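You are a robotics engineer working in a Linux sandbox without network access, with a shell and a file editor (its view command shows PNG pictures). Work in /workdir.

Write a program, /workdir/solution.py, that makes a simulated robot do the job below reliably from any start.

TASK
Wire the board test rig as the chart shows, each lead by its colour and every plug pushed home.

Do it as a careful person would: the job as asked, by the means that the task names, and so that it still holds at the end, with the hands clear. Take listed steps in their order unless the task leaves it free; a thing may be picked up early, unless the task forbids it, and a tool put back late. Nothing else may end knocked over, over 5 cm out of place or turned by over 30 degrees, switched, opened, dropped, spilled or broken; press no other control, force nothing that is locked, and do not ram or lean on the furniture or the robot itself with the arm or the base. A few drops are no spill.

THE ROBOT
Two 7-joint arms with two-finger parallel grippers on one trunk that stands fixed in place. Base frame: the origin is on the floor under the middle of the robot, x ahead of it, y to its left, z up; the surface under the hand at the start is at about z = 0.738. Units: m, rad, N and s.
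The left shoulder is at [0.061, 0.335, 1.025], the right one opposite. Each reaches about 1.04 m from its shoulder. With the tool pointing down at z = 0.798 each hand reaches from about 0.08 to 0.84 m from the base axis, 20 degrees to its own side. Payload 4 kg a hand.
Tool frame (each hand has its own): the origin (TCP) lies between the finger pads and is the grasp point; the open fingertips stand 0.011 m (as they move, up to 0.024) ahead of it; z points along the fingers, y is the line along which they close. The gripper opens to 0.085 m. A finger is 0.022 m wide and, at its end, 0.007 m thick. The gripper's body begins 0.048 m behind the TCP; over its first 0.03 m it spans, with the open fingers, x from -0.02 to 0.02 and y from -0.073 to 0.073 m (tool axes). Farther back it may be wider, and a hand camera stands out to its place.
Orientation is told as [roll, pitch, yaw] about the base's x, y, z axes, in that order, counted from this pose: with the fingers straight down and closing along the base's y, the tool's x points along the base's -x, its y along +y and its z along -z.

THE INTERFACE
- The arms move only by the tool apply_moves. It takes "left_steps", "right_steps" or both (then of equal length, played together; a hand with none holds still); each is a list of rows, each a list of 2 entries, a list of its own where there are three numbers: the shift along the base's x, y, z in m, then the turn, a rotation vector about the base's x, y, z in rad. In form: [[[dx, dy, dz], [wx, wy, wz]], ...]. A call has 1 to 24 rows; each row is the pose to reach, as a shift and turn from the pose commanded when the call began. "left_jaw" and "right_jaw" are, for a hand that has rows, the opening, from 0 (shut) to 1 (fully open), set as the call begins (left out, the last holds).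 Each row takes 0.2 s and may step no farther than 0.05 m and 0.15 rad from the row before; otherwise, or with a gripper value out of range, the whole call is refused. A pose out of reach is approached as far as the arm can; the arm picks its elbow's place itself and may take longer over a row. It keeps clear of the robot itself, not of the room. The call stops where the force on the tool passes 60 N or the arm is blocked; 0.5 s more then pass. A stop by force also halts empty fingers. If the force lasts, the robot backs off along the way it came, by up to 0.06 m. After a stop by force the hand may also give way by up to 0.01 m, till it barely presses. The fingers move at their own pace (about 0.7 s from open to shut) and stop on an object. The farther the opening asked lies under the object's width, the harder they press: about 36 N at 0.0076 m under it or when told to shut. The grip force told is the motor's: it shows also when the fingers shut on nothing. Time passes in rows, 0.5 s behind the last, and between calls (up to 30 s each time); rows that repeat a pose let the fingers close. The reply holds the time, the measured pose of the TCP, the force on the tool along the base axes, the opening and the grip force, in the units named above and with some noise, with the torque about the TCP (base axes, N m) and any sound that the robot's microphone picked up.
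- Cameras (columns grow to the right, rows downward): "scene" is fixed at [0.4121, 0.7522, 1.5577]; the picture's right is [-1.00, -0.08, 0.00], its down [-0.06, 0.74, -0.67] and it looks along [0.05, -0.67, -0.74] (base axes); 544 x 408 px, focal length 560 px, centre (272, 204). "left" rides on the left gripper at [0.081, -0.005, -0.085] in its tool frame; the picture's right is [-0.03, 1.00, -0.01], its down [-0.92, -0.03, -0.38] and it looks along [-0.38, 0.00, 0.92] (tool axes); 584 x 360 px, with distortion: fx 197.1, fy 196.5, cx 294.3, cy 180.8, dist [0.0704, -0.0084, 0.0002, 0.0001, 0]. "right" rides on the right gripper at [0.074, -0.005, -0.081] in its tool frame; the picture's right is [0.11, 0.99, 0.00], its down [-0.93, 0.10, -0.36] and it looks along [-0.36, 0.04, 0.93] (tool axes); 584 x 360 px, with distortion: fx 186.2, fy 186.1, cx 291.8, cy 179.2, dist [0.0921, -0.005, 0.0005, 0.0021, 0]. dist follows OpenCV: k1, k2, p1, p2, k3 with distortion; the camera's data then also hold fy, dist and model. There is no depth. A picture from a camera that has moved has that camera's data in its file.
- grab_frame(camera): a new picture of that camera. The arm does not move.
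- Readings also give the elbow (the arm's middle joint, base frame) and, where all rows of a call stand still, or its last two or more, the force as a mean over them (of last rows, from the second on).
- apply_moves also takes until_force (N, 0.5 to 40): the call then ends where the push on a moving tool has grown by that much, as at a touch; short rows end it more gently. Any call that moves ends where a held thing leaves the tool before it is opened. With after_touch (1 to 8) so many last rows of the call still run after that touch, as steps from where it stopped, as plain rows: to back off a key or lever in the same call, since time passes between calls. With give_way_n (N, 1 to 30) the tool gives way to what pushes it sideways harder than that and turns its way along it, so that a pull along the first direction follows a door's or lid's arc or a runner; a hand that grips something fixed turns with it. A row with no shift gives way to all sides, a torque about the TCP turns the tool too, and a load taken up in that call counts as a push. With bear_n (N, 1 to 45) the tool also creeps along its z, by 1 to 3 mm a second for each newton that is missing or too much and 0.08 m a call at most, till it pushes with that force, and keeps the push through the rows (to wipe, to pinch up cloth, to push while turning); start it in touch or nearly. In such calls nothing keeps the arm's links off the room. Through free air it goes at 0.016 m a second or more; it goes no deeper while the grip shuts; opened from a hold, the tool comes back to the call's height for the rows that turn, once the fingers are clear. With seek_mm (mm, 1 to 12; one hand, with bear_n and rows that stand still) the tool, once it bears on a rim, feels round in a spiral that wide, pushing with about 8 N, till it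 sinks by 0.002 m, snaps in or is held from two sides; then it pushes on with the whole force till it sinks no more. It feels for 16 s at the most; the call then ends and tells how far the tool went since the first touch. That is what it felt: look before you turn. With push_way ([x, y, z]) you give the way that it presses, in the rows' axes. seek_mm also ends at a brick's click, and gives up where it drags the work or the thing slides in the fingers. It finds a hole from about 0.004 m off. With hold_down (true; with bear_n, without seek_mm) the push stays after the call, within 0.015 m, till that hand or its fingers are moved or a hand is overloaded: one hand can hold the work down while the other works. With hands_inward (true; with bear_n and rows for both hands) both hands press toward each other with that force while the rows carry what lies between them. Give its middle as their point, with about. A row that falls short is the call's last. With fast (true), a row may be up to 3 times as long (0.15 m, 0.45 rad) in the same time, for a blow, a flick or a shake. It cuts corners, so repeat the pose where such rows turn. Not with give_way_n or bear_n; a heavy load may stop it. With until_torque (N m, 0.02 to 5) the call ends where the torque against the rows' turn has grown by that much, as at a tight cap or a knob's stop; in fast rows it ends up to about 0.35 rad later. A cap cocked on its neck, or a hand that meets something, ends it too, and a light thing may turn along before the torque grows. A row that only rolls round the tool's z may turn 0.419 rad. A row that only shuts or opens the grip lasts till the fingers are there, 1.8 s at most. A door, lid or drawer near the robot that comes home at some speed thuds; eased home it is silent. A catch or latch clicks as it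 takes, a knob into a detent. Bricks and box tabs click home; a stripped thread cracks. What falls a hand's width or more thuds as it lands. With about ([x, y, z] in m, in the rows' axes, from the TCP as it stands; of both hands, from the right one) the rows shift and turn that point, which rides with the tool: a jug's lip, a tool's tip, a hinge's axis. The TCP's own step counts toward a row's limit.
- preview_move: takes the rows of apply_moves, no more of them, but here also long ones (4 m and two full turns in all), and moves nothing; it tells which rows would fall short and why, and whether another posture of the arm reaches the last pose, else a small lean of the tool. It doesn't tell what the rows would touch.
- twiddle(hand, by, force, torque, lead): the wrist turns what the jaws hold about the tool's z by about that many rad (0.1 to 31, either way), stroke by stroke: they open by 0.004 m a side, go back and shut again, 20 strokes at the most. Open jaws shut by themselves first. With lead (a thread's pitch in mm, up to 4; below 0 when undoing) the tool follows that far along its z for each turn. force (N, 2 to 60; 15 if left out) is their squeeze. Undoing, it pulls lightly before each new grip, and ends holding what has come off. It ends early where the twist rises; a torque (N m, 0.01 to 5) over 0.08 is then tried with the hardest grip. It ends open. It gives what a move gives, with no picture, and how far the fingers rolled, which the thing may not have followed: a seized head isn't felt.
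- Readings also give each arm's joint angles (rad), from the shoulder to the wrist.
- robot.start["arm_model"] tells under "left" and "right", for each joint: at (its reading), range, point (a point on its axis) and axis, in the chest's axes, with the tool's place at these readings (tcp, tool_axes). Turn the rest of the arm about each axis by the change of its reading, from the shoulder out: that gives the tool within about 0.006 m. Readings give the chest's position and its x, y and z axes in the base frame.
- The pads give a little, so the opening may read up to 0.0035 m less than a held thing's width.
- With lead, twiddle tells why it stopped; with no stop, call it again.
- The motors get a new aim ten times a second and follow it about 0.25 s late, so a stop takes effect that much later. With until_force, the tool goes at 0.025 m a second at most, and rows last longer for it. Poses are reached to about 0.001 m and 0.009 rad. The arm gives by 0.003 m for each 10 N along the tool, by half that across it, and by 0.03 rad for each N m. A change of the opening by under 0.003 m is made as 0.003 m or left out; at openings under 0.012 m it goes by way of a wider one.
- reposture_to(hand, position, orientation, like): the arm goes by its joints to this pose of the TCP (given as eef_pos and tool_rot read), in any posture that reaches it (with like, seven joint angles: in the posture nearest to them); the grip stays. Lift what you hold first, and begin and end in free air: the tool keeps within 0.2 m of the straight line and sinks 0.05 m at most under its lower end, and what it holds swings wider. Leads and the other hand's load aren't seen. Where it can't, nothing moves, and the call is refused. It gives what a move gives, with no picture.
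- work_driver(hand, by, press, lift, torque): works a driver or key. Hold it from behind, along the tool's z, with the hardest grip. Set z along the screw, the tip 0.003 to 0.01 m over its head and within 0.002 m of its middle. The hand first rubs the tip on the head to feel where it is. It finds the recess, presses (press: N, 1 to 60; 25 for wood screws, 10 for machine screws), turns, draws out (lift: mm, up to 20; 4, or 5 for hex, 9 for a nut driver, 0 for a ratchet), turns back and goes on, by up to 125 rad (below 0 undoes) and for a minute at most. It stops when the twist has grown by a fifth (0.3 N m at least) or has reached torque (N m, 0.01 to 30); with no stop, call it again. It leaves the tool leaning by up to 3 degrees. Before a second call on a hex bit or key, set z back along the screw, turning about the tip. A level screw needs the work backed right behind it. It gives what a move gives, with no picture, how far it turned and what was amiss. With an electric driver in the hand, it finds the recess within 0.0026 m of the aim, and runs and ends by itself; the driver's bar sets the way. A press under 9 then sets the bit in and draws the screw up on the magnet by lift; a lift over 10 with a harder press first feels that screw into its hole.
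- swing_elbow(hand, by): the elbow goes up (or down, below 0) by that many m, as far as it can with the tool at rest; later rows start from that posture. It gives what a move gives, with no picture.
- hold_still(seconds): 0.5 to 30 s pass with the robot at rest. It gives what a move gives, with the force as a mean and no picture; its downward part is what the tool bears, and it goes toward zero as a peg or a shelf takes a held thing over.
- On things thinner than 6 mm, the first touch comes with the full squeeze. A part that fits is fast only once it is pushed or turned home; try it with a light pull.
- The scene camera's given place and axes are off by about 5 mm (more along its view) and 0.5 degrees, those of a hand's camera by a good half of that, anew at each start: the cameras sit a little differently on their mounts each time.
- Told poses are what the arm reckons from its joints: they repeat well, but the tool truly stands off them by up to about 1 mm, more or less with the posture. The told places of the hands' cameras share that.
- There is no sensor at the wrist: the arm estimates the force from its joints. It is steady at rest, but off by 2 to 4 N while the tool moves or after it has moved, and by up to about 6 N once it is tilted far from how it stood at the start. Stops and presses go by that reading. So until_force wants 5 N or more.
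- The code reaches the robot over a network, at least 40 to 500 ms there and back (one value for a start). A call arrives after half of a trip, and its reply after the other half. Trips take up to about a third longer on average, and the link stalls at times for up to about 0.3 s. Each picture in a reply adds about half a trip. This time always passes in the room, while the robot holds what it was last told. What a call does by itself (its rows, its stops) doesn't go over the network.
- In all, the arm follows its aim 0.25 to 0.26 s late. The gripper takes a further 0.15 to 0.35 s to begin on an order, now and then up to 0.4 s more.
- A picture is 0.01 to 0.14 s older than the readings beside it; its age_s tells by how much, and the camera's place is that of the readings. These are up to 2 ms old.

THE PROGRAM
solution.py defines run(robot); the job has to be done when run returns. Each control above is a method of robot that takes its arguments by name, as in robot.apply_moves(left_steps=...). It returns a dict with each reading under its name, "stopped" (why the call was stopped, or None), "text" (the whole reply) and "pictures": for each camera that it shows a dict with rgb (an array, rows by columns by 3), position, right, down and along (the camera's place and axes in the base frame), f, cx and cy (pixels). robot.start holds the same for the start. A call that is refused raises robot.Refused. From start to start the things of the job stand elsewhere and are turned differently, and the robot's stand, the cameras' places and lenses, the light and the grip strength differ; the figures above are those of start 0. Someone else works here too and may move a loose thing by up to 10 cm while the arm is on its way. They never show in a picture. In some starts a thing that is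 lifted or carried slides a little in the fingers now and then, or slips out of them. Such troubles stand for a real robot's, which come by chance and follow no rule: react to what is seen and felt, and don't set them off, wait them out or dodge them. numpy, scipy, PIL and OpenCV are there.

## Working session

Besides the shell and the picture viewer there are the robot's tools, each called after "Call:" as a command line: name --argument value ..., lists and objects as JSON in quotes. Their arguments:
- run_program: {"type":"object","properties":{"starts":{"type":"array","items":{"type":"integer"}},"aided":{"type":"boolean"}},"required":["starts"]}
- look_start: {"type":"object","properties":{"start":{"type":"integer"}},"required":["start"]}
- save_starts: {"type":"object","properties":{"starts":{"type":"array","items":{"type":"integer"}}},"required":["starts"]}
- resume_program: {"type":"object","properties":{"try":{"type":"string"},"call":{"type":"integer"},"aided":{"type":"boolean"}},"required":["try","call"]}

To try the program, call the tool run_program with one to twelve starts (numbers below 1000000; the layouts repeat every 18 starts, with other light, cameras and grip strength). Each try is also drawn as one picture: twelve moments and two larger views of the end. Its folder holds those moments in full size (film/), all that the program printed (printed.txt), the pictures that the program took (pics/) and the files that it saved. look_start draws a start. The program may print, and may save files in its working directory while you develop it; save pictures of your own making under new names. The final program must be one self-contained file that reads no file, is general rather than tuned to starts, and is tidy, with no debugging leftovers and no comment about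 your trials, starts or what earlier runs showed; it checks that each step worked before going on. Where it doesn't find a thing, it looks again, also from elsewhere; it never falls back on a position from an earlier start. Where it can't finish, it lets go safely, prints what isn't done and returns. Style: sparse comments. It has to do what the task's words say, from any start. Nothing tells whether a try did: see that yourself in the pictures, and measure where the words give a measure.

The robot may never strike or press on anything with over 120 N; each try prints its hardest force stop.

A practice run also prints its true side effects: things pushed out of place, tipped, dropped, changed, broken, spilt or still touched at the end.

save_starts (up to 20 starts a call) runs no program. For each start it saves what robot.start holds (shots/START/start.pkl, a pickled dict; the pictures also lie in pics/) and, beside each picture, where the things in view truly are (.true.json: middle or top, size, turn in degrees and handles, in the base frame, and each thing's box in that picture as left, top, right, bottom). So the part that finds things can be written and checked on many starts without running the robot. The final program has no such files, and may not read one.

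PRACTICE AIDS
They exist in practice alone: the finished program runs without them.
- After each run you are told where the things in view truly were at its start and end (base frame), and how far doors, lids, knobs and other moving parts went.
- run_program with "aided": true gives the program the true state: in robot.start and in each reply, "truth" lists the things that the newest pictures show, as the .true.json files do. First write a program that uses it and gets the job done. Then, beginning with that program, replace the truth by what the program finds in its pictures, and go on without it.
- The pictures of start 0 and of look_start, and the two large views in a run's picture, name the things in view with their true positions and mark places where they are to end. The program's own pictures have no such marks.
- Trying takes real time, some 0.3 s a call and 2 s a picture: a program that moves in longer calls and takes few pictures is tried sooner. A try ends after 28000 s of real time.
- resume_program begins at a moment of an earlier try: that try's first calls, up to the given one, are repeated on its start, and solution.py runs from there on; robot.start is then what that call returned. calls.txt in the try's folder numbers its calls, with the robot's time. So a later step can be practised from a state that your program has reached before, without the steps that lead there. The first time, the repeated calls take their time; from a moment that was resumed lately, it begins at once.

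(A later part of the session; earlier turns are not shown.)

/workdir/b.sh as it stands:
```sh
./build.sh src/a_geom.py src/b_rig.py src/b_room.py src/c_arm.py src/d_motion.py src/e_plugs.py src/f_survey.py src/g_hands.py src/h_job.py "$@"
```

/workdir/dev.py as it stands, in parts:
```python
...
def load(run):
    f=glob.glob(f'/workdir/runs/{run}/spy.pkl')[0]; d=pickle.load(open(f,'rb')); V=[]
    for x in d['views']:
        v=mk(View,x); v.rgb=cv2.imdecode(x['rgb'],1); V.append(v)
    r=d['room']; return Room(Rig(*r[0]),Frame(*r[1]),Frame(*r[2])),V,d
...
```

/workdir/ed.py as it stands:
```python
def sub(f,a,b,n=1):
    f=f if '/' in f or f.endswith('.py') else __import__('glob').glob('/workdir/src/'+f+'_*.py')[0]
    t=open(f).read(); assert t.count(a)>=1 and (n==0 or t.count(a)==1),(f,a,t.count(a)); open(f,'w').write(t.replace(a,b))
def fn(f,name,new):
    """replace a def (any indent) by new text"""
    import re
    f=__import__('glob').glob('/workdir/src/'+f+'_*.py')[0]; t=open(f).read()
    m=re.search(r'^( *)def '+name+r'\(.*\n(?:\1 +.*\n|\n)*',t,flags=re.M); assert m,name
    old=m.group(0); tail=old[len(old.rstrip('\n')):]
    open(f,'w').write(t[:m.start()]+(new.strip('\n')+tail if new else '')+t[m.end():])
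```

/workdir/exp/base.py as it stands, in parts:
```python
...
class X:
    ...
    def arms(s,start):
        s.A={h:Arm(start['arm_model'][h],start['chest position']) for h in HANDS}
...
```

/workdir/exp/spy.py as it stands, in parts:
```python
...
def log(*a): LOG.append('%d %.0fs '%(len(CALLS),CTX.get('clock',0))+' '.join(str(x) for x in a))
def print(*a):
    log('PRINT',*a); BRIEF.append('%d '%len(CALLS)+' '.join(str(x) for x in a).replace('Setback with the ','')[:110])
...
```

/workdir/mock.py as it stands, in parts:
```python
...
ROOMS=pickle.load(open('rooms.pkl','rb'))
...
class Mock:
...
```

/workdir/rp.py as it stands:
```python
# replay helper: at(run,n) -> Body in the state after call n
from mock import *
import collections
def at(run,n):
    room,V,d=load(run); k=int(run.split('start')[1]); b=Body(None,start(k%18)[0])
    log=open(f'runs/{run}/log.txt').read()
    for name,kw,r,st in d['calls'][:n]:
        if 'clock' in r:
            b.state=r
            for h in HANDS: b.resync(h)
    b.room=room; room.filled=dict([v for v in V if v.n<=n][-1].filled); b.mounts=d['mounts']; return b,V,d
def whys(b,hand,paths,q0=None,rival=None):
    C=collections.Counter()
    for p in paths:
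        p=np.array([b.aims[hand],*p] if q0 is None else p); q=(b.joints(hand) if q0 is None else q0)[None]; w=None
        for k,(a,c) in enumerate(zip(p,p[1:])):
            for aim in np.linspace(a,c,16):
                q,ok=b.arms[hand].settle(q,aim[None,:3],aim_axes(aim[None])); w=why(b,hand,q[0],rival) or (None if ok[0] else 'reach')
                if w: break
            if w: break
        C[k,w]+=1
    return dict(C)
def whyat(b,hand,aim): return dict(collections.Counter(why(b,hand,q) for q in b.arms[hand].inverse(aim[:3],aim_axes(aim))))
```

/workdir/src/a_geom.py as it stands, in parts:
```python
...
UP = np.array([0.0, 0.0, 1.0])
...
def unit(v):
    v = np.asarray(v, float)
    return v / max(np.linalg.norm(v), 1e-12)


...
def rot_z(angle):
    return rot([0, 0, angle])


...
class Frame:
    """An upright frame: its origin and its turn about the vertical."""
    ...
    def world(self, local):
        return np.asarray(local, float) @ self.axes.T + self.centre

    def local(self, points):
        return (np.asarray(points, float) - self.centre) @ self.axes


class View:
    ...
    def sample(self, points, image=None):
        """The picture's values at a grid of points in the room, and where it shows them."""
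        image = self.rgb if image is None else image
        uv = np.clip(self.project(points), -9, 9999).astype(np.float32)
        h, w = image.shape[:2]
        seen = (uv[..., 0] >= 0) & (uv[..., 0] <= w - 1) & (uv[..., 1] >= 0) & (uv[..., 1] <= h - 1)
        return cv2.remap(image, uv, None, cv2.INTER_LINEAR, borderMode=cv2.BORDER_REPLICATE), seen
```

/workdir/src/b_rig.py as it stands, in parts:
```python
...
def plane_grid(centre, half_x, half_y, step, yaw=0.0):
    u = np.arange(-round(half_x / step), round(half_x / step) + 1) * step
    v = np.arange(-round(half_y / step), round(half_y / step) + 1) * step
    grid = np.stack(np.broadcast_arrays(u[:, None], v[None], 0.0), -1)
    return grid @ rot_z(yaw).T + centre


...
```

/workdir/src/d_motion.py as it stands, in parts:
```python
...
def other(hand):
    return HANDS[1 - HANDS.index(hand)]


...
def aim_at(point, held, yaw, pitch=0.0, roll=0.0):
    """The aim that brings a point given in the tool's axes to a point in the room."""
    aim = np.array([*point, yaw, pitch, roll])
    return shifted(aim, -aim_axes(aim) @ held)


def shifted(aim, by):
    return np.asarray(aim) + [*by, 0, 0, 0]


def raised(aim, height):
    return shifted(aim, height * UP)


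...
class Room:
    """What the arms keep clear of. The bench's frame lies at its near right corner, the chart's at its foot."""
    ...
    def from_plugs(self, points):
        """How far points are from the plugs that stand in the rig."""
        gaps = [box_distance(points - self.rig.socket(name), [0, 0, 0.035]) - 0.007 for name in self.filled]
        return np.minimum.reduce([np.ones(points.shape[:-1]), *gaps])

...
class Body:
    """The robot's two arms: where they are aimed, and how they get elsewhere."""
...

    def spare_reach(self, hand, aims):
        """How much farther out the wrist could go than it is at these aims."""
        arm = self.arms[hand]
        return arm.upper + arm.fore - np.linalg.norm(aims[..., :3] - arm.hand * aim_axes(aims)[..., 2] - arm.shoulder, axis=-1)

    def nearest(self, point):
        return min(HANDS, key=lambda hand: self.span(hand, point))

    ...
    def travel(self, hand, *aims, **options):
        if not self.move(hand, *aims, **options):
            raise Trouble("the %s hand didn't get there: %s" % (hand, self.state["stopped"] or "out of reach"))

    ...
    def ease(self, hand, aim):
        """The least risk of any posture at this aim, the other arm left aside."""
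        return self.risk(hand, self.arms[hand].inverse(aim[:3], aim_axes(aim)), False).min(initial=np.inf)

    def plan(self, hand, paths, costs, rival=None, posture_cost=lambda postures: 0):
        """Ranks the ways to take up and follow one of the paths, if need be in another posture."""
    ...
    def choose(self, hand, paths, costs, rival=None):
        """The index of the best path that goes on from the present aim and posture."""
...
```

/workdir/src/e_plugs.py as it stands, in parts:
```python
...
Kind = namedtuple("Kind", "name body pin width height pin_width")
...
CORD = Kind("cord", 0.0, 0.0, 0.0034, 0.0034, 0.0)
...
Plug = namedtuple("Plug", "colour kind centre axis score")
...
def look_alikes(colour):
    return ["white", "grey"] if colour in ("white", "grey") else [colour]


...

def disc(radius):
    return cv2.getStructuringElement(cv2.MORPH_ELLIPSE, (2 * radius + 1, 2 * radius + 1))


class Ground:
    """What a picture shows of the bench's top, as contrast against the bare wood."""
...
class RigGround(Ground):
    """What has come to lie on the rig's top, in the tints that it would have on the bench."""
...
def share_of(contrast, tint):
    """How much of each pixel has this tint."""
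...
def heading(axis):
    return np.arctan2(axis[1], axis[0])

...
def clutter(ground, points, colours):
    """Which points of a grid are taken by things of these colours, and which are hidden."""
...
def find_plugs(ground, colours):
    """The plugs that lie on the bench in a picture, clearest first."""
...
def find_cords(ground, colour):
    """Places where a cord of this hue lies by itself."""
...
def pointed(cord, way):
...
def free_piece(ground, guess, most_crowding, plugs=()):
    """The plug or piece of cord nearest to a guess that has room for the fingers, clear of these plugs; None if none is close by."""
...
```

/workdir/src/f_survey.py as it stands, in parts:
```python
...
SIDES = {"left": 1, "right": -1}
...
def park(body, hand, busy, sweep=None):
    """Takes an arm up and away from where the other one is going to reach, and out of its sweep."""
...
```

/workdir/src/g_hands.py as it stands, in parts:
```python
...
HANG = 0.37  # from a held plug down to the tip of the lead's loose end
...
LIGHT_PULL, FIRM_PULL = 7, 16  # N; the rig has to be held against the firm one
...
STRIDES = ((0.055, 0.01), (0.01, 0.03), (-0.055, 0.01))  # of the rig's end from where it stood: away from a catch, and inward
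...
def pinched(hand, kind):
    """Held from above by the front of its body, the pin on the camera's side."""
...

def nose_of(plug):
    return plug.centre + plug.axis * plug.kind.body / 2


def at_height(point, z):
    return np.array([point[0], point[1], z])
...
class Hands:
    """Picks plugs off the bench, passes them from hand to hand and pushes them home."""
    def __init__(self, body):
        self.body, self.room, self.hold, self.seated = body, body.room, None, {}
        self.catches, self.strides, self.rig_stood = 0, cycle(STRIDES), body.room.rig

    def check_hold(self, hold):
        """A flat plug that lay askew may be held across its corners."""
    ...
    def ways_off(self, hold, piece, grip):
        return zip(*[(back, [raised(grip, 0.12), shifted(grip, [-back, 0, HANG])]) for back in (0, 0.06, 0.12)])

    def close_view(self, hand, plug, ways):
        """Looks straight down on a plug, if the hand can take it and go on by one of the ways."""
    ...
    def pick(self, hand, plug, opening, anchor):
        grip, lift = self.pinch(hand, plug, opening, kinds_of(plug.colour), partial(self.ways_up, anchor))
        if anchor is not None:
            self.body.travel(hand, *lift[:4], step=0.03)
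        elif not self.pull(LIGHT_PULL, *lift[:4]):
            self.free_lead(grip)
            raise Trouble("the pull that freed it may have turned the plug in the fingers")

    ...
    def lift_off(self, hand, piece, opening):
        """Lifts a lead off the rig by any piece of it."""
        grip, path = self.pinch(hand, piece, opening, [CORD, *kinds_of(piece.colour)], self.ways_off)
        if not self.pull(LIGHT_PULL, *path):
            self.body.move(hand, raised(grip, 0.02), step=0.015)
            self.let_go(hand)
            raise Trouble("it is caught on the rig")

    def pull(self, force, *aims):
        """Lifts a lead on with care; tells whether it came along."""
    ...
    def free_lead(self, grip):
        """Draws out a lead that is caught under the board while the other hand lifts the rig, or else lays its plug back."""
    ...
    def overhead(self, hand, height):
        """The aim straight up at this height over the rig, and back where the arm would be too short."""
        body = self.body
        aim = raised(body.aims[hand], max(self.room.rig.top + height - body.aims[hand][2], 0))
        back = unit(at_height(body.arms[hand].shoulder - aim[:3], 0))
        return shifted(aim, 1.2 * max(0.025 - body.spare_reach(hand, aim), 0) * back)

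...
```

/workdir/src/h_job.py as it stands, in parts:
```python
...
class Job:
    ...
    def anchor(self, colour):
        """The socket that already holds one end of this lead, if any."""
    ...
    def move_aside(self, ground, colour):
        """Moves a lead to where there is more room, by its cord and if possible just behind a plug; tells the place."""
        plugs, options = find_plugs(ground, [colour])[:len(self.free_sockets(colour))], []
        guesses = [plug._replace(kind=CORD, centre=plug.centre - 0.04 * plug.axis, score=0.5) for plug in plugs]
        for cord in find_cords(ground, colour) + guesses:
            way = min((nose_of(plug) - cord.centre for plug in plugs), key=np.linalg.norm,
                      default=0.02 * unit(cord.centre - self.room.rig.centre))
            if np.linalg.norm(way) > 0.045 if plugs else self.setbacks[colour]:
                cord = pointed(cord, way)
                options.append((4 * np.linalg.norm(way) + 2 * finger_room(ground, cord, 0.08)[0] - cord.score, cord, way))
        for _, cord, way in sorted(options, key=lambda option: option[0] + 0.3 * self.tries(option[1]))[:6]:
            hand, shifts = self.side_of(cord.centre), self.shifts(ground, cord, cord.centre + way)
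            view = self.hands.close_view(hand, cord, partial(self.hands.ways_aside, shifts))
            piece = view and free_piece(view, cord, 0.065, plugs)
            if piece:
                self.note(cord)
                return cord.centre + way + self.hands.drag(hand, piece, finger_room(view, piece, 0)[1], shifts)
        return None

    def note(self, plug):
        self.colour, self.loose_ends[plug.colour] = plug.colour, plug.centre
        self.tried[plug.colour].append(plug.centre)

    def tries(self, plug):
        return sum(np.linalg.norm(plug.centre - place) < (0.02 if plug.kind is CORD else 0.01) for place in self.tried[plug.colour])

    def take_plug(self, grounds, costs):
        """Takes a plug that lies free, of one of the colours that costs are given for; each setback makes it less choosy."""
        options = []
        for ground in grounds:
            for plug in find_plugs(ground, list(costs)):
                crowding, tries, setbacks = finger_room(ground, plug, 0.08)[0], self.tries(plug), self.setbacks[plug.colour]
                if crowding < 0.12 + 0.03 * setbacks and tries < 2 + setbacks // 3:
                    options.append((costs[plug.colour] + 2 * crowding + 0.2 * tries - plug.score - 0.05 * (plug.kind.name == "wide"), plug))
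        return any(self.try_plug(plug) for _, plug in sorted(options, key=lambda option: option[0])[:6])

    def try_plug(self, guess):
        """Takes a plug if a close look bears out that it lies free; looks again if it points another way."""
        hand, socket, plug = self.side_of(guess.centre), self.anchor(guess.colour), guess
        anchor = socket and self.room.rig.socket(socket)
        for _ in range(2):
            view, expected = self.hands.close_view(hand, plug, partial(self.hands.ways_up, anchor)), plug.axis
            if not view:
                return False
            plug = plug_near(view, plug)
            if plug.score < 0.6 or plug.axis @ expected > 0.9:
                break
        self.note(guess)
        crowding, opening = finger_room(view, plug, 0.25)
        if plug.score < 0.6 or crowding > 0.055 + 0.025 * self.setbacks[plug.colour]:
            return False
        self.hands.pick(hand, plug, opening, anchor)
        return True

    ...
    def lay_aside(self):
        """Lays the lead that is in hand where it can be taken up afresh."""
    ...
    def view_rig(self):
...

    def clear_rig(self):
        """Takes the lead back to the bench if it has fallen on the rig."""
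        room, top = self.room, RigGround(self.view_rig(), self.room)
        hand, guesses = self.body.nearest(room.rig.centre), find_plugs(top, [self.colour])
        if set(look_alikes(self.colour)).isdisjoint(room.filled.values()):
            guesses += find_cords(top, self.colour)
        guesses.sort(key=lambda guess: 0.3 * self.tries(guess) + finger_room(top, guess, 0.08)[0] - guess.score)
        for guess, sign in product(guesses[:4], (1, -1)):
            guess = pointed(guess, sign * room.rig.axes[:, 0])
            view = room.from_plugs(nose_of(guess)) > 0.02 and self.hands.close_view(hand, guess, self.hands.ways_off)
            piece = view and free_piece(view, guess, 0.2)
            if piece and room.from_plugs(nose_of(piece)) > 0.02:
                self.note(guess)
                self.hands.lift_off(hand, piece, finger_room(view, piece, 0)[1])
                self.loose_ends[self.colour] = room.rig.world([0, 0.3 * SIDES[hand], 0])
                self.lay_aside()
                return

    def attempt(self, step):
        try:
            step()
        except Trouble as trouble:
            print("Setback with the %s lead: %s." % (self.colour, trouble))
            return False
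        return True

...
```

View /workdir/tmp/a.png

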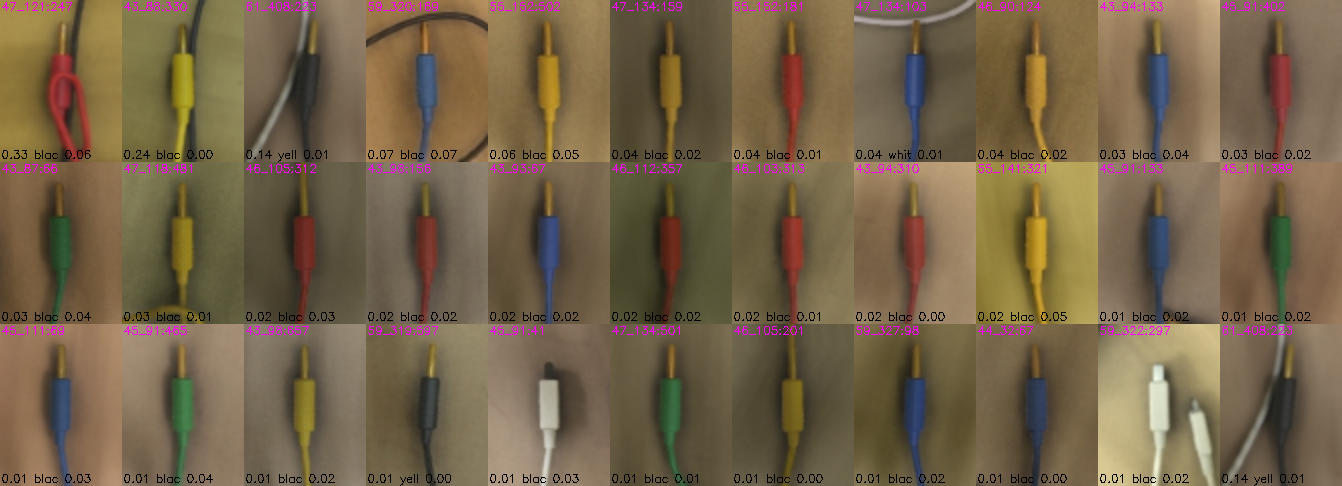

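```bash
cd /workdir && cat > tmp/e.py <<'E'
from ed import *
fn('e','finger_room','''def strips(plug, along, across):
    """The points on both sides of a plug at these distances from its body's front and from its axis."""
    return nose_of(plug) + along[:, None, None] * plug.axis + np.concatenate([across, -across])[:, None] * np.cross(UP, plug.axis)


def flanked(ground, plug):
    """Whether another lead runs so close along a plug that the fingers would take both; beside the pin there is no shadow."""
    across = np.arange(plug.kind.pin_width / 2 + 0.002, plug.kind.width / 2 + 0.006, 0.0005)
    others = set(ground.tints) - set(look_alikes(plug.colour))
    return clutter(ground, strips(plug, np.arange(0.004, 0.016, 0.001), across), others)[0].mean() > 0.11


def finger_room(ground, plug, doubt):
    """How crowded it is where the fingers come down beside a plug, with doubt for hidden parts, and their best opening."""
    options = []
    for play, cost in ((0.007, 0.0), (0.004, 0.02)):
        points = strips(plug, np.arange(-0.011, 0.016, 0.001), plug.kind.width / 2 + np.arange(0.0035, play + 0.008, 0.001))
        taken, hidden = clutter(ground, points, ground.tints)
        taken |= np.linalg.norm(ground.sample(points)[0], axis=-1) > 0.3
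        options.append((taken.mean() + doubt * hidden.mean() + cost, plug.kind.width + 2 * play))
    return min(options)
''')
N='''def nose_of(plug):
    return plug.centre + plug.axis * plug.kind.body / 2


'''
sub('g',N,'')
sub('e','def disc(radius):',N+'def disc(radius):')
sub('h','if plug.score < 0.6 or crowding > 0.055','if plug.score < 0.6 or crowding + 0.15 * flanked(view, plug) > 0.055')
sub('g','''        self.catches, self.strides, self.rig_stood = 0, cycle(STRIDES), body.room.rig
''','''        self.catches, self.strides, self.rig_stood = 0, cycle(STRIDES), body.room.rig
        self.first_pulls = defaultdict(lambda: LIGHT_PULL)
''')
sub('g','''        elif not self.pull(LIGHT_PULL, *lift[:4]):
            self.free_lead(grip)
''','''        elif not self.pull(self.first_pulls[plug.colour], *lift[:4]):
            self.free_lead(grip)
            self.first_pulls[plug.colour] += 2  # friction in the arm's joints can feel like a catch
''')
sub('g','''        return zip(*[(back, [raised(grip, 0.12), shifted(grip, [-back, 0, HANG])]) for back in (0, 0.06, 0.12)])''','''        height = self.room.rig.top + HANG - piece.centre[2]
        return zip(*[(back, [raised(grip, height - 0.25), shifted(grip, [-back, 0, height])]) for back in (0, 0.06, 0.12)])''')
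sub('h','''        for _, cord, way in sorted(options, key=lambda option: option[0] + 0.3 * self.tries(option[1]))[:6]:
''','''        options.sort(key=lambda option: option[0] + 0.3 * self.tries(option[1]))
        for _, cord, way in options[:6]:
''')
sub('h','''finger_room(view, piece, 0)[1], shifts)
        return None
''','''finger_room(view, piece, 0)[1], shifts)
        return self.lift_away([cord for _, cord, _ in options]) if self.setbacks[colour] and not self.anchor(colour) else None

    def lift_away(self, guesses):
        """Lifts a lead out of a tight place by one of these pieces and lays it on the open bench; tells the place."""
        room = self.room
        for guess, sign in product(guesses, (1, -1)):
            guess, hand = pointed(guess, sign * room.rig.axes[:, 0]), self.body.nearest(guess.centre)
            park(self.body, other(hand), guess.centre)
            view = room.from_plugs(nose_of(guess)) > 0.02 and self.hands.close_view(hand, guess, self.hands.ways_off)
            piece = view and free_piece(view, guess, 0.2)
            if piece and room.from_plugs(nose_of(piece)) > 0.02:
                self.note(guess)
                self.hands.lift_off(hand, piece, finger_room(view, piece, 0)[1])
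                self.loose_ends[self.colour] = room.rig.world([0, 0.3 * SIDES[hand], 0])
                self.lay_aside()
                return self.loose_ends[self.colour]
        return None
''')
s=open('src/h_job.py').read(); a=s.index('    def clear_rig'); b=s.index('    def attempt')
s=s[:a]+'''    def clear_rig(self):
        """Takes the lead back to the bench if it has fallen on the rig."""
        top = RigGround(self.view_rig(), self.room)
        guesses = find_plugs(top, [self.colour])
        if set(look_alikes(self.colour)).isdisjoint(self.room.filled.values()):
            guesses += find_cords(top, self.colour)
        guesses.sort(key=lambda guess: 0.3 * self.tries(guess) + finger_room(top, guess, 0.08)[0] - guess.score)
        self.lift_away(guesses[:4])

'''+s[b:]
open('src/h_job.py','w').write(s)
E
PYTHONPATH=$PYTHONPATH:.:src python3 tmp/e.py; diff -r old/src_w14 src | grep -c '^[<>]'; cat exp/drop.py exp/only.py; cat b.sh
cat > tmp/t5.py <<'E'
from rp import *
np.set_printoptions(precision=3,suppress=True,linewidth=200)
R=pickle.load(open('tmp/adj.pkl','rb'))
a,c=np.mgrid[-40:41,-40:41]*0.0005
for r in R:
    k=Kind(*r['kind']); m=(a>=0.004)&(a<0.016)&(abs(c)<k.width/2+0.006)&(abs(c)>k.pin_width/2+0.0019)
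    r['m']=np.any([(share_of(np.float32(r['con']),t)>0.45)[m] for o,t in r['tints'].items() if o not in look_alikes(r['colour'])],0).mean()
print([(r['run'][9:],r['n'],round(float(r['m']),2)) for r in sorted(R,key=lambda r:-r['m'])[:7]])
b,V=pickle.load(open('tmp/s408.pkl','rb')); room=b.room; g=Ground(V[223],room); print(flanked(g,find_plugs(g,['black'])[0]))
# reach of ways_off behind the rig in all layouts
for k in range(18):
    rig,bench=ROOMS[k]; m=Mock(k); body=Body(m,m.start); body.room=Room(rig,bench,Frame(*bench.world([0.43,bench.local(rig.centre)[1],0])[:2],rig.table,bench.yaw)); H=Hands(body); out=''
    for y in (-.15,0,.15):
        for hd in (0,45,90,135,180,225,270,315):
            p=Plug('white',CORD,rig.world([0.145,y,-0.048]),rot_z(rig.yaw+np.radians(hd))[:,0],1); hand=body.nearest(p.centre); hold=pinched(hand,CORD)
            grip=aim_at(nose_of(p),hold.nose,heading(p.axis)+np.pi); costs,paths=H.ways_off(hold,p,grip)
            ok=np.isfinite(body.ease(hand,grip)); out+='.' if not ok else '+' if body.plan(hand,[[raised(grip,.1),grip,*q] for q in paths],costs,rival=False) else 'x'
        out+=' '
    print(k,rig.centre[:2],out)
E
time PYTHONPATH=$PYTHONPATH:.:src python3 tmp/t5.py
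```

```text
70
# drops one lead at its high hand-over, then lets the job go on
_ho=Hands.hold_out
def hold_out(s,socket,slack,spot,anchor):
    r=_ho(s,socket,slack,spot,anchor); j=CTX['Job']
    if anchor is None and 'dropped' not in CTX and len(s.room.filled)>=2*(2+int(s.room.rig.centre[0]*1e5)%5):
        log('DROP'); CTX['dropped']=j.colour; s.body.grip(s.hold.hand,0.03); s.body.grip(s.hold.hand,0); s.check_hold(s.hold)
    return r
Hands.hold_out=hold_out
TIME_LIMIT=900
_ol=Job.open_leads
Job.open_leads=lambda s:[c for c in _ol(s) if c in('yellow','grey')]
./build.sh src/a_geom.py src/b_rig.py src/b_room.py src/c_arm.py src/d_motion.py src/e_plugs.py src/f_survey.py src/g_hands.py src/h_job.py "$@"
[('121', 247, 0.33), ('88', 330, 0.24), ('408', 223, 0.14), ('320', 169, 0.07), ('152', 502, 0.06), ('134', 159, 0.04), ('152', 181, 0.04)]
True
0 [0.535 0.001] ++.+++.+ xx.xxx.x xx.++x.x 
1 [0.502 0.06 ] .+.+++.+ .+.+++.+ .+.+++.+ 
2 [0.586 0.044] .x.xxx.x ........ ........ 
3 [0.628 0.024] ........ ........ ........ 
4 [0.491 0.097] ...xx... ++.+++.+ ++.+++.+ 
5 [0.515 0.068] .x.xxx.x .+.+++.+ .+.+++.+ 
6 [0.468 0.035] ++.+++.+ ++.+++.+ ....++.. 
7 [0.462 0.15 ] ++.+++.+ ++.+++.+ ....++.. 
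8 [ 0.583 -0.114] ++.+++.+ xx.xxx.x ........ 
9 [ 0.51 -0.07] ++.+++.+ ++.+++.+ ....xx.. 
10 [0.511 0.085] ++.+++.+ .+.+++.+ ...+++.. 
11 [0.457 0.054] ++.+++.+ ++.+++.+ .+.+++.+ 
12 [0.471 0.009] ++.+++.+ ++.+++.+ ...+++.+ 
13 [0.523 0.1  ] .x.xxx.x .+.+++.+ .+.+++.+ 
14 [0.599 0.111] xx.xxx.x ...xxx.x ........ 
15 [ 0.571 -0.014] ........ ........ xx.++x.x 
16 [0.584 0.059] ........ .x.xxx.x ++.+++.+ 
17 [0.439 0.112] .+.+++.+ ++.+++.+ ++.+++.+ 
real	0m21.909s
user	0m21.578s
sys	0m0.172s
```

```bash
cd /workdir && cat > tmp/e.py <<'E'
from ed import *
sub('g','''        height = self.room.rig.top + HANG - piece.centre[2]
        return zip(*[(back, [raised(grip, height - 0.25), shifted(grip, [-back, 0, height])]) for back in (0, 0.06, 0.12)])''','''        high, back = raised(grip, self.room.rig.top + HANG - piece.centre[2]), self.body.homeward(hold.hand, piece.centre)
        return zip(*[(by, [shifted(grip, 0.2 * by * back + 0.12 * UP), shifted(high, by * back)]) for by in (0, 0.06, 0.12, 0.2)])''')
sub('g','''        back = unit(at_height(body.arms[hand].shoulder - aim[:3], 0))
        return shifted(aim, 1.2 * max(0.025 - body.spare_reach(hand, aim), 0) * back)''','''        return shifted(aim, 1.2 * max(0.025 - body.spare_reach(hand, aim), 0) * body.homeward(hand, aim[:3]))''')
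sub('d','''    def spare_reach(self, hand, aims):''','''    def homeward(self, hand, point):
        """The level direction from a point to this hand's shoulder."""
        return unit((self.arms[hand].shoulder - point) * [1, 1, 0])

    def spare_reach(self, hand, aims):''')
sub('g','"""Lifts a lead off the rig by any piece of it."""','"""Lifts a lead clear of the rig by any piece of it."""')
E
PYTHONPATH=$PYTHONPATH:.:src python3 tmp/e.py; PYTHONPATH=$PYTHONPATH:.:src python3 tmp/t5.py | tail -18
cat > exp/behind.py <<'E'
# drops the white lead behind the rig, then lets the job go on till its first plug is in hand again
_ho=Hands.hold_out
def hold_out(s,socket,slack,spot,anchor):
    if 'dropped' in CTX: log('RETAKEN'); raise SystemError('retaken at %d'%CTX['clock'])
    b,h=s.body,s.hold.hand; r=_ho(s,socket,slack,spot,anchor); now=b.aims[h]; y0=(int(s.room.rig.centre[0]*1e5)%5-2)*0.03
    paths=[[aim_at(s.room.rig.world([0.14,y,z]),s.hold.nose,now[3]+t,p) for z in (0.37,0.16)] for y in (y0,0.1,-0.1) for t in (0,.5,1,1.5,-.5,-1,-1.5) for p in (-0.8,-0.4,0,0.4)]
    path=paths[b.choose(h,paths,np.repeat([0,1,1],28))]; b.travel(h,path[0],step=0.02,swinging=True); b.travel(h,path[1],step=0.02)
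    log('DROP'); CTX['dropped']=1; b.grip(h,0.03); b.grip(h,0); s.check_hold(s.hold)
Hands.hold_out=hold_out
TIME_LIMIT=520
_ol=Job.open_leads
Job.open_leads=lambda s:[c for c in _ol(s) if c=='white']
E
bash b.sh exp/spy.py exp/behind.py
```

```text
0 [0.535 0.001] ++.+++.+ ++.+++.+ ++.+++.+ 
1 [0.502 0.06 ] .+.+++.+ .+.+++.+ .+.+++.+ 
2 [0.586 0.044] .+.+++.+ ........ ........ 
3 [0.628 0.024] ........ ........ ........ 
4 [0.491 0.097] ...++... ++.+++.+ ++.+++.+ 
5 [0.515 0.068] .+.+++.+ .+.+++.+ .+.+++.+ 
6 [0.468 0.035] ++.+++.+ ++.+++.+ ....++.. 
7 [0.462 0.15 ] ++.+++.+ ++.+++.+ ....++.. 
8 [ 0.583 -0.114] ++.+++.+ ++.+++.+ ........ 
9 [ 0.51 -0.07] ++.+++.+ ++.+++.+ ....xx.. 
10 [0.511 0.085] ++.+++.+ .+.+++.+ ...+++.. 
11 [0.457 0.054] ++.+++.+ ++.+++.+ .+.+++.+ 
12 [0.471 0.009] ++.+++.+ ++.+++.+ ...+++.+ 
13 [0.523 0.1  ] .+.+++.+ .+.+++.+ .+.+++.+ 
14 [0.599 0.111] ++.+++.+ ...xxx.x ........ 
15 [ 0.571 -0.014] ........ ........ ++.+++.+ 
16 [0.584 0.059] ........ .+.+++.+ ++.+++.+ 
17 [0.439 0.112] .+.+++.+ ++.+++.+ ++.+++.+ 
```

Call:
run_program --starts '[402,403,406,407,401,305]'

```text
start 402: the program ran to its end; ended at 357 s after 153 calls; force stops 0; side effects: none; picture: runs/063_start402/film.png
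truly, at the start (base frame, m): grey test lead middle [0.497, 0.336, 0.733]; grey barrel plug middle [0.44, 0.437, 0.735], turned 15.0 degrees; grey barrel plug middle [0.459, 0.407, 0.735], turned -136.0 degrees; red test lead middle [0.371, 0.288, 0.733]; red banana plug middle [0.296, 0.354, 0.735], turned 34.0 degrees; red banana plug middle [0.337, 0.398, 0.735], turned -163.0 degrees; yellow test lead middle [0.461, 0.174, 0.732]; yellow banana plug middle [0.451, 0.284, 0.735], turned -84.0 degrees; yellow banana plug middle [0.492, 0.28, 0.736], turned 165.0 degrees; black test lead middle [0.403, -0.244, 0.733]; black banana plug middle [0.507, -0.209, 0.735], turned -84.0 degrees; black banana plug middle [0.51, -0.249, 0.735], turned -90.0 degrees; blue test lead middle [0.497, -0.261, 0.733]; blue banana plug middle [0.582, -0.192, 0.735], turned -65.0 degrees; blue banana plug middle [0.599, -0.228, 0.735], turned 115.0 degrees; green test lead middle [0.39, -0.363, 0.733]
truly, at the end (base frame, m): grey test lead middle [0.529, 0.318, 0.734]; grey barrel plug middle [0.505, 0.394, 0.736], turned -134.0 degrees; grey barrel plug middle [0.459, 0.405, 0.735], turned 44.0 degrees; red test lead middle [0.371, 0.288, 0.733]; red banana plug middle [0.296, 0.354, 0.735], turned 34.0 degrees; red banana plug middle [0.337, 0.398, 0.735], turned -163.0 degrees; yellow banana plug middle [0.452, 0.284, 0.735], turned -94.0 degrees; yellow banana plug middle [0.537, 0.252, 0.736], turned 109.0 degrees; black test lead middle [0.403, -0.244, 0.733]; black banana plug middle [0.507, -0.209, 0.735], turned -84.0 degrees; black banana plug middle [0.51, -0.249, 0.735], turned -90.0 degrees; blue test lead middle [0.497, -0.261, 0.733]; blue banana plug middle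 [0.582, -0.192, 0.735], turned -65.0 degrees; blue banana plug middle [0.599, -0.228, 0.735], turned 115.0 degrees; green test lead middle [0.39, -0.363, 0.733]; green banana plug middle [0.497, -0.326, 0.735], turned -80.0 degrees
153 Not done: the white lead isn't in FLASHER USB and JIG USB. 
11 setbacks, 357 s sim, 452 s real

start 403: the program ran to its end; ended at 452 s after 145 calls; force stops 0; side effects: none; picture: runs/063_start403/film.png
truly, at the start (base frame, m): grey test lead middle [0.55, 0.32, 0.752]; grey barrel plug middle [0.548, 0.427, 0.755], turned -11.0 degrees; grey barrel plug middle [0.588, 0.42, 0.755], turned 172.0 degrees; red test lead middle [0.334, 0.319, 0.754]; red banana plug middle [0.283, 0.408, 0.755], turned 28.0 degrees; red banana plug middle [0.301, 0.413, 0.755], turned -52.0 degrees; yellow test lead middle [0.366, 0.359, 0.753]; yellow banana plug middle [0.344, 0.467, 0.755], turned 3.0 degrees; yellow banana plug middle [0.384, 0.468, 0.755], turned -178.0 degrees; black test lead middle [0.414, -0.172, 0.753]; black banana plug middle [0.517, -0.153, 0.755], turned -87.0 degrees; black banana plug middle [0.521, -0.193, 0.755], turned 96.0 degrees; blue test lead middle [0.306, -0.274, 0.751]; blue banana plug middle [0.406, -0.166, 0.755], turned 143.0 degrees; blue banana plug middle [0.393, -0.317, 0.755], turned 105.0 degrees; green test lead middle [0.459, -0.255, 0.753]
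truly, at the end (base frame, m): grey test lead middle [0.55, 0.32, 0.752]; grey barrel plug middle [0.548, 0.427, 0.755], turned -11.0 degrees; grey barrel plug middle [0.588, 0.42, 0.755], turned 172.0 degrees; red test lead middle [0.334, 0.319, 0.754]; red banana plug middle [0.283, 0.408, 0.755], turned 28.0 degrees; red banana plug middle [0.301, 0.413, 0.755], turned -52.0 degrees; yellow test lead middle [0.366, 0.359, 0.753]; yellow banana plug middle [0.344, 0.467, 0.755], turned 3.0 degrees; yellow banana plug middle [0.384, 0.468, 0.755], turned -178.0 degrees; black test lead middle [0.414, -0.172, 0.753]; black banana plug middle [0.517, -0.153, 0.755], turned -87.0 degrees; black banana plug middle [0.521, -0.193, 0.755], turned 96.0 degrees; blue test lead middle [0.306, -0.274, 0.751]; blue banana plug middle [0.406, -0.166, 0.755], turned 143.0 degrees; blue banana plug middle [0.393, -0.317, 0.755], turned 105.0 degrees; green test lead middle [0.459, -0.256, 0.753]
145 Not done: the white lead isn't in FLASHER USB and JIG USB. 
11 setbacks, 452 s sim, 527 s real

start 406: the program ran to its end; ended at 406 s after 131 calls; force stops 0; side effects: rig white lead a is still touched; rig white lead is still touched; picture: runs/063_start406/film.png
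truly, at the start (base frame, m): grey test lead middle [0.568, 0.454, 0.736]; grey barrel plug middle [0.51, 0.489, 0.738], turned 29.0 degrees; grey barrel plug middle [0.479, 0.546, 0.738], turned -124.0 degrees; red test lead middle [0.379, 0.335, 0.736]; red banana plug middle [0.31, 0.422, 0.738], turned 38.0 degrees; red banana plug middle [0.346, 0.44, 0.738], turned -157.0 degrees; yellow test lead middle [0.409, 0.352, 0.737]; yellow banana plug middle [0.421, 0.422, 0.738], turned -46.0 degrees; yellow banana plug middle [0.465, 0.472, 0.738], turned -24.0 degrees; black test lead middle [0.463, -0.162, 0.736]; black banana plug middle [0.567, -0.133, 0.738], turned -83.0 degrees; black banana plug middle [0.572, -0.173, 0.738], turned 98.0 degrees; blue test lead middle [0.458, -0.252, 0.736]; blue banana plug middle [0.561, -0.213, 0.738], turned 118.0 degrees; blue banana plug middle [0.562, -0.282, 0.738], turned -111.0 degrees; green test lead middle [0.443, -0.433, 0.736]
truly, at the end (base frame, m): grey test lead middle [0.481, 0.592, 0.752]; grey barrel plug middle [0.417, 0.544, 0.738], turned 104.0 degrees; grey barrel plug middle [0.417, 0.507, 0.739], turned -32.0 degrees; red test lead middle [0.379, 0.335, 0.737]; yellow test lead middle [0.412, 0.352, 0.737]; black test lead middle [0.463, -0.162, 0.736]; black banana plug middle [0.567, -0.133, 0.738], turned -83.0 degrees; black banana plug middle [0.572, -0.173, 0.738], turned 98.0 degrees; blue test lead middle [0.458, -0.252, 0.736]; blue banana plug middle [0.561, -0.213, 0.738], turned 118.0 degrees; blue banana plug middle [0.562, -0.282, 0.738], turned -111.0 degrees; green test lead middle [0.443, -0.433, 0.736]; green banana plug middle [0.427, -0.351, 0.738], turned -20.0 degrees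; green banana plug middle [0.495, -0.31, 0.738], turned 159.0 degrees; white test lead middle [0.558, -0.208, 1.044]; white wide plug middle [0.566, -0.202, 1.16], turned 90.0 degrees
SystemError: retaken at 405 
2 setbacks, 406 s sim, 602 s real

start 407: the program ran to its end; ended at 521 s after 168 calls; force stops 0; side effects: screen cloth was pushed out of place; picture: runs/063_start407/film.png
truly, at the start (base frame, m): grey test lead middle [0.508, 0.271, 0.735]; grey barrel plug middle [0.532, 0.367, 0.737], turned -11.0 degrees; grey barrel plug middle [0.544, 0.372, 0.737], turned 169.0 degrees; red test lead middle [0.367, 0.253, 0.735]; red banana plug middle [0.361, 0.347, 0.737], turned -154.0 degrees; red banana plug middle [0.402, 0.339, 0.737], turned -69.0 degrees; yellow test lead middle [0.463, 0.286, 0.735]; yellow banana plug middle [0.434, 0.393, 0.737], turned 5.0 degrees; yellow banana plug middle [0.474, 0.396, 0.737], turned -176.0 degrees; black test lead middle [0.369, -0.231, 0.735]; black banana plug middle [0.482, -0.246, 0.737], turned -114.0 degrees; black banana plug middle [0.454, -0.288, 0.737], turned 83.0 degrees; blue test lead middle [0.329, -0.322, 0.734]; blue banana plug middle [0.427, -0.313, 0.737], turned -97.0 degrees; blue banana plug middle [0.445, -0.354, 0.737], turned 79.0 degrees; green test lead middle [0.347, -0.33, 0.738]
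truly, at the end (base frame, m): grey test lead middle [0.631, 0.423, 0.748]; grey barrel plug middle [0.518, 0.365, 0.737], turned 90.0 degrees; red test lead middle [0.367, 0.253, 0.735]; red banana plug middle [0.361, 0.347, 0.737], turned -142.0 degrees; red banana plug middle [0.402, 0.339, 0.737], turned -68.0 degrees; yellow test lead middle [0.483, 0.291, 0.735]; yellow banana plug middle [0.435, 0.384, 0.737], turned 22.0 degrees; yellow banana plug middle [0.468, 0.406, 0.737], turned 6.0 degrees; black test lead middle [0.369, -0.231, 0.735]; black banana plug middle [0.482, -0.246, 0.737], turned -114.0 degrees; black banana plug middle [0.454, -0.288, 0.737], turned 83.0 degrees; blue test lead middle [0.329, -0.322, 0.734]; blue banana plug middle [0.427, -0.313, 0.737], turned -97.0 degrees; blue banana plug middle [0.445, -0.354, 0.737], turned 79.0 degrees; green test lead middle [0.347, -0.33, 0.738]; green banana plug middle [0.404, -0.388, 0.737], turned 168.0 degrees
SystemError: time 
3 setbacks, 521 s sim, 703 s real

start 401: the program ran to its end; ended at 303 s after 136 calls; force stops 0; side effects: none; picture: runs/063_start401/film.png
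truly, at the start (base frame, m): grey test lead middle [0.432, 0.35, 0.742]; grey barrel plug middle [0.413, 0.421, 0.743], turned -153.0 degrees; grey barrel plug middle [0.536, 0.435, 0.743], turned 128.0 degrees; red test lead middle [0.353, 0.286, 0.741]; red banana plug middle [0.312, 0.385, 0.743], turned 3.0 degrees; red banana plug middle [0.335, 0.39, 0.743], turned -163.0 degrees; yellow test lead middle [0.434, 0.246, 0.741]; yellow banana plug middle [0.376, 0.339, 0.747], turned -173.0 degrees; yellow banana plug middle [0.41, 0.354, 0.744], turned -96.0 degrees; black test lead middle [0.451, -0.221, 0.741]; black banana plug middle [0.554, -0.181, 0.743], turned -97.0 degrees; black banana plug middle [0.558, -0.221, 0.743], turned 97.0 degrees; blue test lead middle [0.512, -0.213, 0.741]; blue banana plug middle [0.619, -0.237, 0.743], turned -114.0 degrees; blue banana plug middle [0.602, -0.274, 0.743], turned 67.0 degrees; green test lead middle [0.383, -0.365, 0.741]
truly, at the end (base frame, m): grey test lead middle [0.446, 0.334, 0.741]; grey barrel plug middle [0.412, 0.42, 0.743], turned -150.0 degrees; grey barrel plug middle [0.58, 0.381, 0.743], turned 113.0 degrees; red test lead middle [0.353, 0.286, 0.741]; red banana plug middle [0.312, 0.385, 0.743], turned 4.0 degrees; red banana plug middle [0.335, 0.39, 0.743], turned 20.0 degrees; yellow test lead middle [0.435, 0.246, 0.741]; yellow banana plug middle [0.391, 0.343, 0.744], turned 47.0 degrees; yellow banana plug middle [0.41, 0.354, 0.743], turned 13.0 degrees; black test lead middle [0.451, -0.221, 0.741]; black banana plug middle [0.554, -0.181, 0.743], turned -172.0 degrees; black banana plug middle [0.558, -0.221, 0.743], turned 99.0 degrees; blue test lead middle [0.512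, -0.213, 0.742]; blue banana plug middle [0.623, -0.227, 0.743], turned -105.0 degrees; blue banana plug middle [0.602, -0.274, 0.743], turned 67.0 degrees; green test lead middle [0.383, -0.365, 0.741]
136 Not done: the white lead isn't in FLASHER USB and JIG USB. 
11 setbacks, 303 s sim, 405 s real

start 305: the program ran to its end; ended at 481 s after 163 calls; force stops 0; side effects: rig white lead b is still touched; picture: runs/063_start305/film.png
truly, at the start (base frame, m): grey test lead middle [0.475, 0.371, 0.736]; grey barrel plug middle [0.487, 0.434, 0.737], turned 135.0 degrees; grey barrel plug middle [0.48, 0.49, 0.737], turned -28.0 degrees; red test lead middle [0.29, 0.317, 0.735]; red banana plug middle [0.304, 0.402, 0.737], turned -4.0 degrees; red banana plug middle [0.287, 0.439, 0.737], turned -9.0 degrees; yellow test lead middle [0.442, 0.25, 0.734]; yellow banana plug middle [0.404, 0.354, 0.737], turned 2.0 degrees; yellow banana plug middle [0.443, 0.361, 0.737], turned -81.0 degrees; black test lead middle [0.361, -0.193, 0.735]; black banana plug middle [0.448, -0.201, 0.737], turned -114.0 degrees; black banana plug middle [0.478, -0.231, 0.737], turned 72.0 degrees; blue test lead middle [0.38, -0.285, 0.735]; blue banana plug middle [0.486, -0.265, 0.737], turned -86.0 degrees; blue banana plug middle [0.489, -0.305, 0.737], turned 95.0 degrees; green test lead middle [0.259, -0.366, 0.735]
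truly, at the end (base frame, m): grey test lead middle [0.485, 0.385, 0.736]; grey barrel plug middle [0.55, 0.468, 0.737], turned -41.0 degrees; grey barrel plug middle [0.412, 0.472, 0.737], turned -151.0 degrees; red test lead middle [0.29, 0.317, 0.735]; red banana plug middle [0.304, 0.402, 0.737], turned -4.0 degrees; red banana plug middle [0.287, 0.439, 0.737], turned -9.0 degrees; yellow test lead middle [0.442, 0.25, 0.734]; yellow banana plug middle [0.404, 0.354, 0.737], turned 8.0 degrees; yellow banana plug middle [0.438, 0.36, 0.737], turned -165.0 degrees; black test lead middle [0.361, -0.193, 0.735]; black banana plug middle [0.448, -0.201, 0.737], turned -114.0 degrees; black banana plug middle [0.478, -0.231, 0.737], turned -106.0 degrees; blue test lead middle [0.38, -0.285, 0.735]; blue banana plug middle [0.486, -0.265, 0.737], turned -86.0 degrees; blue banana plug middle [0.489, -0.305, 0.737], turned 94.0 degrees; green test lead middle [0.259, -0.366, 0.735]
SystemError: retaken at 479 
3 setbacks, 480 s sim, 623 s real
```

```bash
cd /workdir && cp old/final_b.py solution.py; for s in 402 403 406 407 401 305; do echo "== $s"; grep -E "PRINT|DROP|RETAKEN| drag | lift_off | pick |lay_aside|fetch_near|move_aside" runs/063_start$s/log.txt | grep -v "'\]" | sed 's/Setback with the white lead://; s/  */ /g' | uniq -f2 | head -22 | cut -c1-120; done
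```

```text
== 402
47 104s pick right white/wide8 [ 0.5484 -0.3561 0.7394] hd85 s0.92 0.0225 
55 139s DROP
59 142s PRINT the right hand doesn't hold it as it should.
73 169s fetch_near [0.4694 0.3943 0.7331] white
75 177s move_aside white
79 190s drag left white/cord3 [0.469 0.3955 0.7331] hd135 s0.61 0.0174 
83 196s PRINT the left hand doesn't hold it as it should.
94 217s fetch_near [0.4297 0.4303 0.7331] white
96 226s move_aside white
100 238s drag left white/cord3 [0.4463 0.3805 0.7331] hd105 s0.66 0.0174 
108 253s move_aside white
113 275s drag left white/cord3 [0.4654 0.4011 0.7331] hd-45 s0.69 0.0174 
117 281s PRINT the left hand doesn't hold it as it should.
131 307s fetch_near [0.4636 0.3993 0.7331] white
133 317s move_aside white
135 324s drag left white/cord3 [0.4714 0.3915 0.7331] hd135 s0.61 0.0174 
139 330s PRINT the left hand doesn't hold it as it should.
153 357s PRINT Not done: the red lead isn't in AMMETER IN and REGULATOR +.
153 357s PRINT Not done: the black lead isn't in BAT - and REGULATOR -.
153 357s PRINT Not done: the yellow lead isn't in AMMETER OUT and BAT +.
153 357s PRINT Not done: the green lead isn't in TEST - and VOLTMETER -.
153 357s PRINT Not done: the blue lead isn't in VOLTMETER + and TEST +.
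== 403
41 106s pick right white/wide8 [ 0.5928 -0.2026 0.759 ] hd102 s0.92 0.0225 
49 144s DROP
53 148s PRINT the right hand doesn't hold it as it should.
67 182s fetch_near [0.7402 0.6496 0.757 ] white
69 194s move_aside white
73 206s fetch_near [0.7427 0.6995 0.757 ] white
75 217s move_aside white
80 232s fetch_near [0.5836 0.171 0.757 ] white
83 249s move_aside white
95 292s PRINT no plug can be taken.
106 327s fetch_near [0.627 0.3136 0.7527] white
108 341s move_aside white
110 352s drag left white/cord3 [0.6026 0.2046 0.7527] hd53 s0.75 0.0174 
111 352s PRINT the left arm finds no clear way on.
125 388s fetch_near [0.6286 0.3152 0.7527] white
127 400s move_aside white
129 413s drag left white/cord3 [0.602 0.2038 0.7527] hd53 s0.75 0.0174 
130 413s PRINT the left arm finds no clear way on.
145 452s PRINT Not done: the red lead isn't in REGULATOR + and AMMETER IN.
145 452s PRINT Not done: the black lead isn't in REGULATOR - and BAT -.
145 452s PRINT Not done: the yellow lead isn't in BAT + and AMMETER OUT.
145 452s PRINT Not done: the green lead isn't in TEST - and VOLTMETER -.
== 406
39 90s pick right white/wide8 [ 0.6696 -0.2172 0.7419] hd72 s0.91 0.0225 
47 125s DROP
51 128s PRINT the right hand doesn't hold it as it should.
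65 153s fetch_near [0.5237 0.5208 0.7356] white
67 163s move_aside white
69 173s drag left white/cord3 [0.5245 0.5192 0.7356] hd150 s0.77 0.0174 
77 188s move_aside white
79 196s drag left white/cord3 [0.4851 0.4432 0.7356] hd135 s0.80 0.0174 
91 219s fetch_near [0.5 0.4939 0.7356] white
93 234s move_aside white
95 244s drag left white/cord3 [0.4933 0.3972 0.7356] hd90 s0.74 0.0174 
103 260s move_aside white
106 284s drag left white/cord3 [0.6078 0.3569 0.7356] hd-135 s0.57 0.0174 
120 313s fetch_near [0.6486 0.1164 0.7399] white
125 354s pick left white/wide8 [0.6484 0.0954 0.7419] hd-59 s0.78 0.0225 
130 406s RETAKEN
== 407
40 101s pick right white/slim6 [ 0.5898 -0.2889 0.7388] hd62 s0.93 0.0205 
48 140s DROP
52 144s PRINT the right hand doesn't hold it as it should.
66 176s fetch_near [0.5106 0.3115 0.7345] white
68 186s move_aside white
70 193s drag left white/cord3 [0.5237 0.2667 0.7345] hd75 s0.73 0.0174 
78 210s move_aside white
84 237s drag left white/cord3 [0.5638 0.261 0.7345] hd-142 s0.85 0.0174 
99 277s fetch_near [0.6721 0.4721 0.7345] white
101 287s move_aside white
103 294s drag left white/cord3 [0.6652 0.4609 0.7345] hd68 s0.71 0.0174 
111 310s move_aside white
113 317s drag left white/cord3 [0.594 0.3695 0.7345] hd142 s0.75 0.0174 
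125 343s fetch_near [0.5823 0.0041 0.7361] white
131 377s move_aside white
136 400s fetch_near [ 0.566 -0.0206 0.7388] white
139 417s move_aside white
146 442s PRINT no plug can be taken.
158 493s fetch_near [0.6964 0.3948 0.7345] white
160 501s move_aside white
162 507s drag left white/cord3 [0.6948 0.4002 0.7345] hd105 s0.73 0.0174 
 if traces and self.fetch_near(max(traces, key=lambda trace: trace.score).centre, colour):
== 401
37 75s pick right white/wide8 [ 0.6378 -0.1616 0.7458] hd110 s0.89 0.0225 
45 112s DROP
49 114s PRINT the right hand doesn't hold it as it should.
63 138s fetch_near [0.4135 0.4161 0.7395] white
65 147s move_aside white
67 154s drag left white/cord3 [0.5093 0.4126 0.7395] hd45 s0.71 0.0174 
75 169s move_aside white
77 178s drag left white/cord3 [0.5723 0.3779 0.7395] hd23 s0.74 0.0174 
81 184s PRINT the left hand doesn't hold it as it should.
93 204s fetch_near [0.4141 0.4149 0.7395] white
95 215s move_aside white
97 224s drag left white/cord3 [0.4164 0.4139 0.7395] hd120 s0.72 0.0174 
101 230s PRINT the left hand doesn't hold it as it should.
114 253s fetch_near [0.413 0.4161 0.7395] white
116 264s move_aside white
118 271s drag left white/cord3 [0.4144 0.4175 0.7395] hd120 s0.74 0.0174 
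122 278s PRINT the left hand doesn't hold it as it should.
136 303s PRINT Not done: the red lead isn't in AMMETER IN and REGULATOR +.
136 303s PRINT Not done: the black lead isn't in REGULATOR - and BAT -.
136 303s PRINT Not done: the yellow lead isn't in AMMETER OUT and BAT +.
136 303s PRINT Not done: the green lead isn't in VOLTMETER - and TEST -.
136 303s PRINT Not done: the blue lead isn't in VOLTMETER + and TEST +.
== 305
42 103s PRINT a move was refused: it found no way there; nothing moved.
62 153s pick right white/slim6 [ 0.5767 -0.323 0.7394] hd94 s0.93 0.0205 
70 189s DROP
74 192s PRINT the right hand doesn't hold it as it should.
88 219s fetch_near [0.7848 0.4947 0.7394] white
90 231s move_aside white
94 246s fetch_near [0.4677 0.4493 0.7351] white
96 257s move_aside white
98 265s drag left white/cord3 [0.4663 0.4476 0.7351] hd90 s0.69 0.0174 
106 280s move_aside white
118 315s drag left white/cord3 [0.4269 0.3997 0.7351] hd53 s0.81 0.0174 
132 351s fetch_near [0.5522 0.241 0.7377] white
135 361s move_aside white
139 382s fetch_near [0.5688 0.3385 0.7351] white
141 395s move_aside white
147 420s drag left white/cord3 [0.5697 0.2547 0.7351] hd-45 s0.64 0.0174 
157 452s pick left white/slim12 [0.6308 0.3292 0.7367] hd-128 s0.92 0.026 
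161 480s RETAKEN
```

```bash
cd /workdir && cat > tmp/t6.py <<'E'
from mock import *
ims=[]
for s in (402,403,406,407,401,305):
    room,V,d=load(f'063_start{s}'); S=[v for v in V if v.camera=='scene' and v.tag.startswith('after')]
    for v in (S[0],S[-1]):
        im=np.ascontiguousarray(v.sample(plane_grid(at_height(room.rig.centre+[0.08,0.15,0],room.rig.table),0.24,0.5,0.0023))[0][::-1,::-1,::-1]); cv2.putText(im,f'{s}:{v.n}',(2,12),0,0.45,(255,0,255)); ims.append(im)
ims=ims[0:6:2]+ims[1:6:2]+ims[6::2]+ims[7::2]
cv2.imwrite('tmp/a.png',np.vstack([np.hstack(ims[i:i+3]) for i in range(0,12,3)]))
E
PYTHONPATH=$PYTHONPATH:.:src python3 tmp/t6.py
```

```text
(no output)
```

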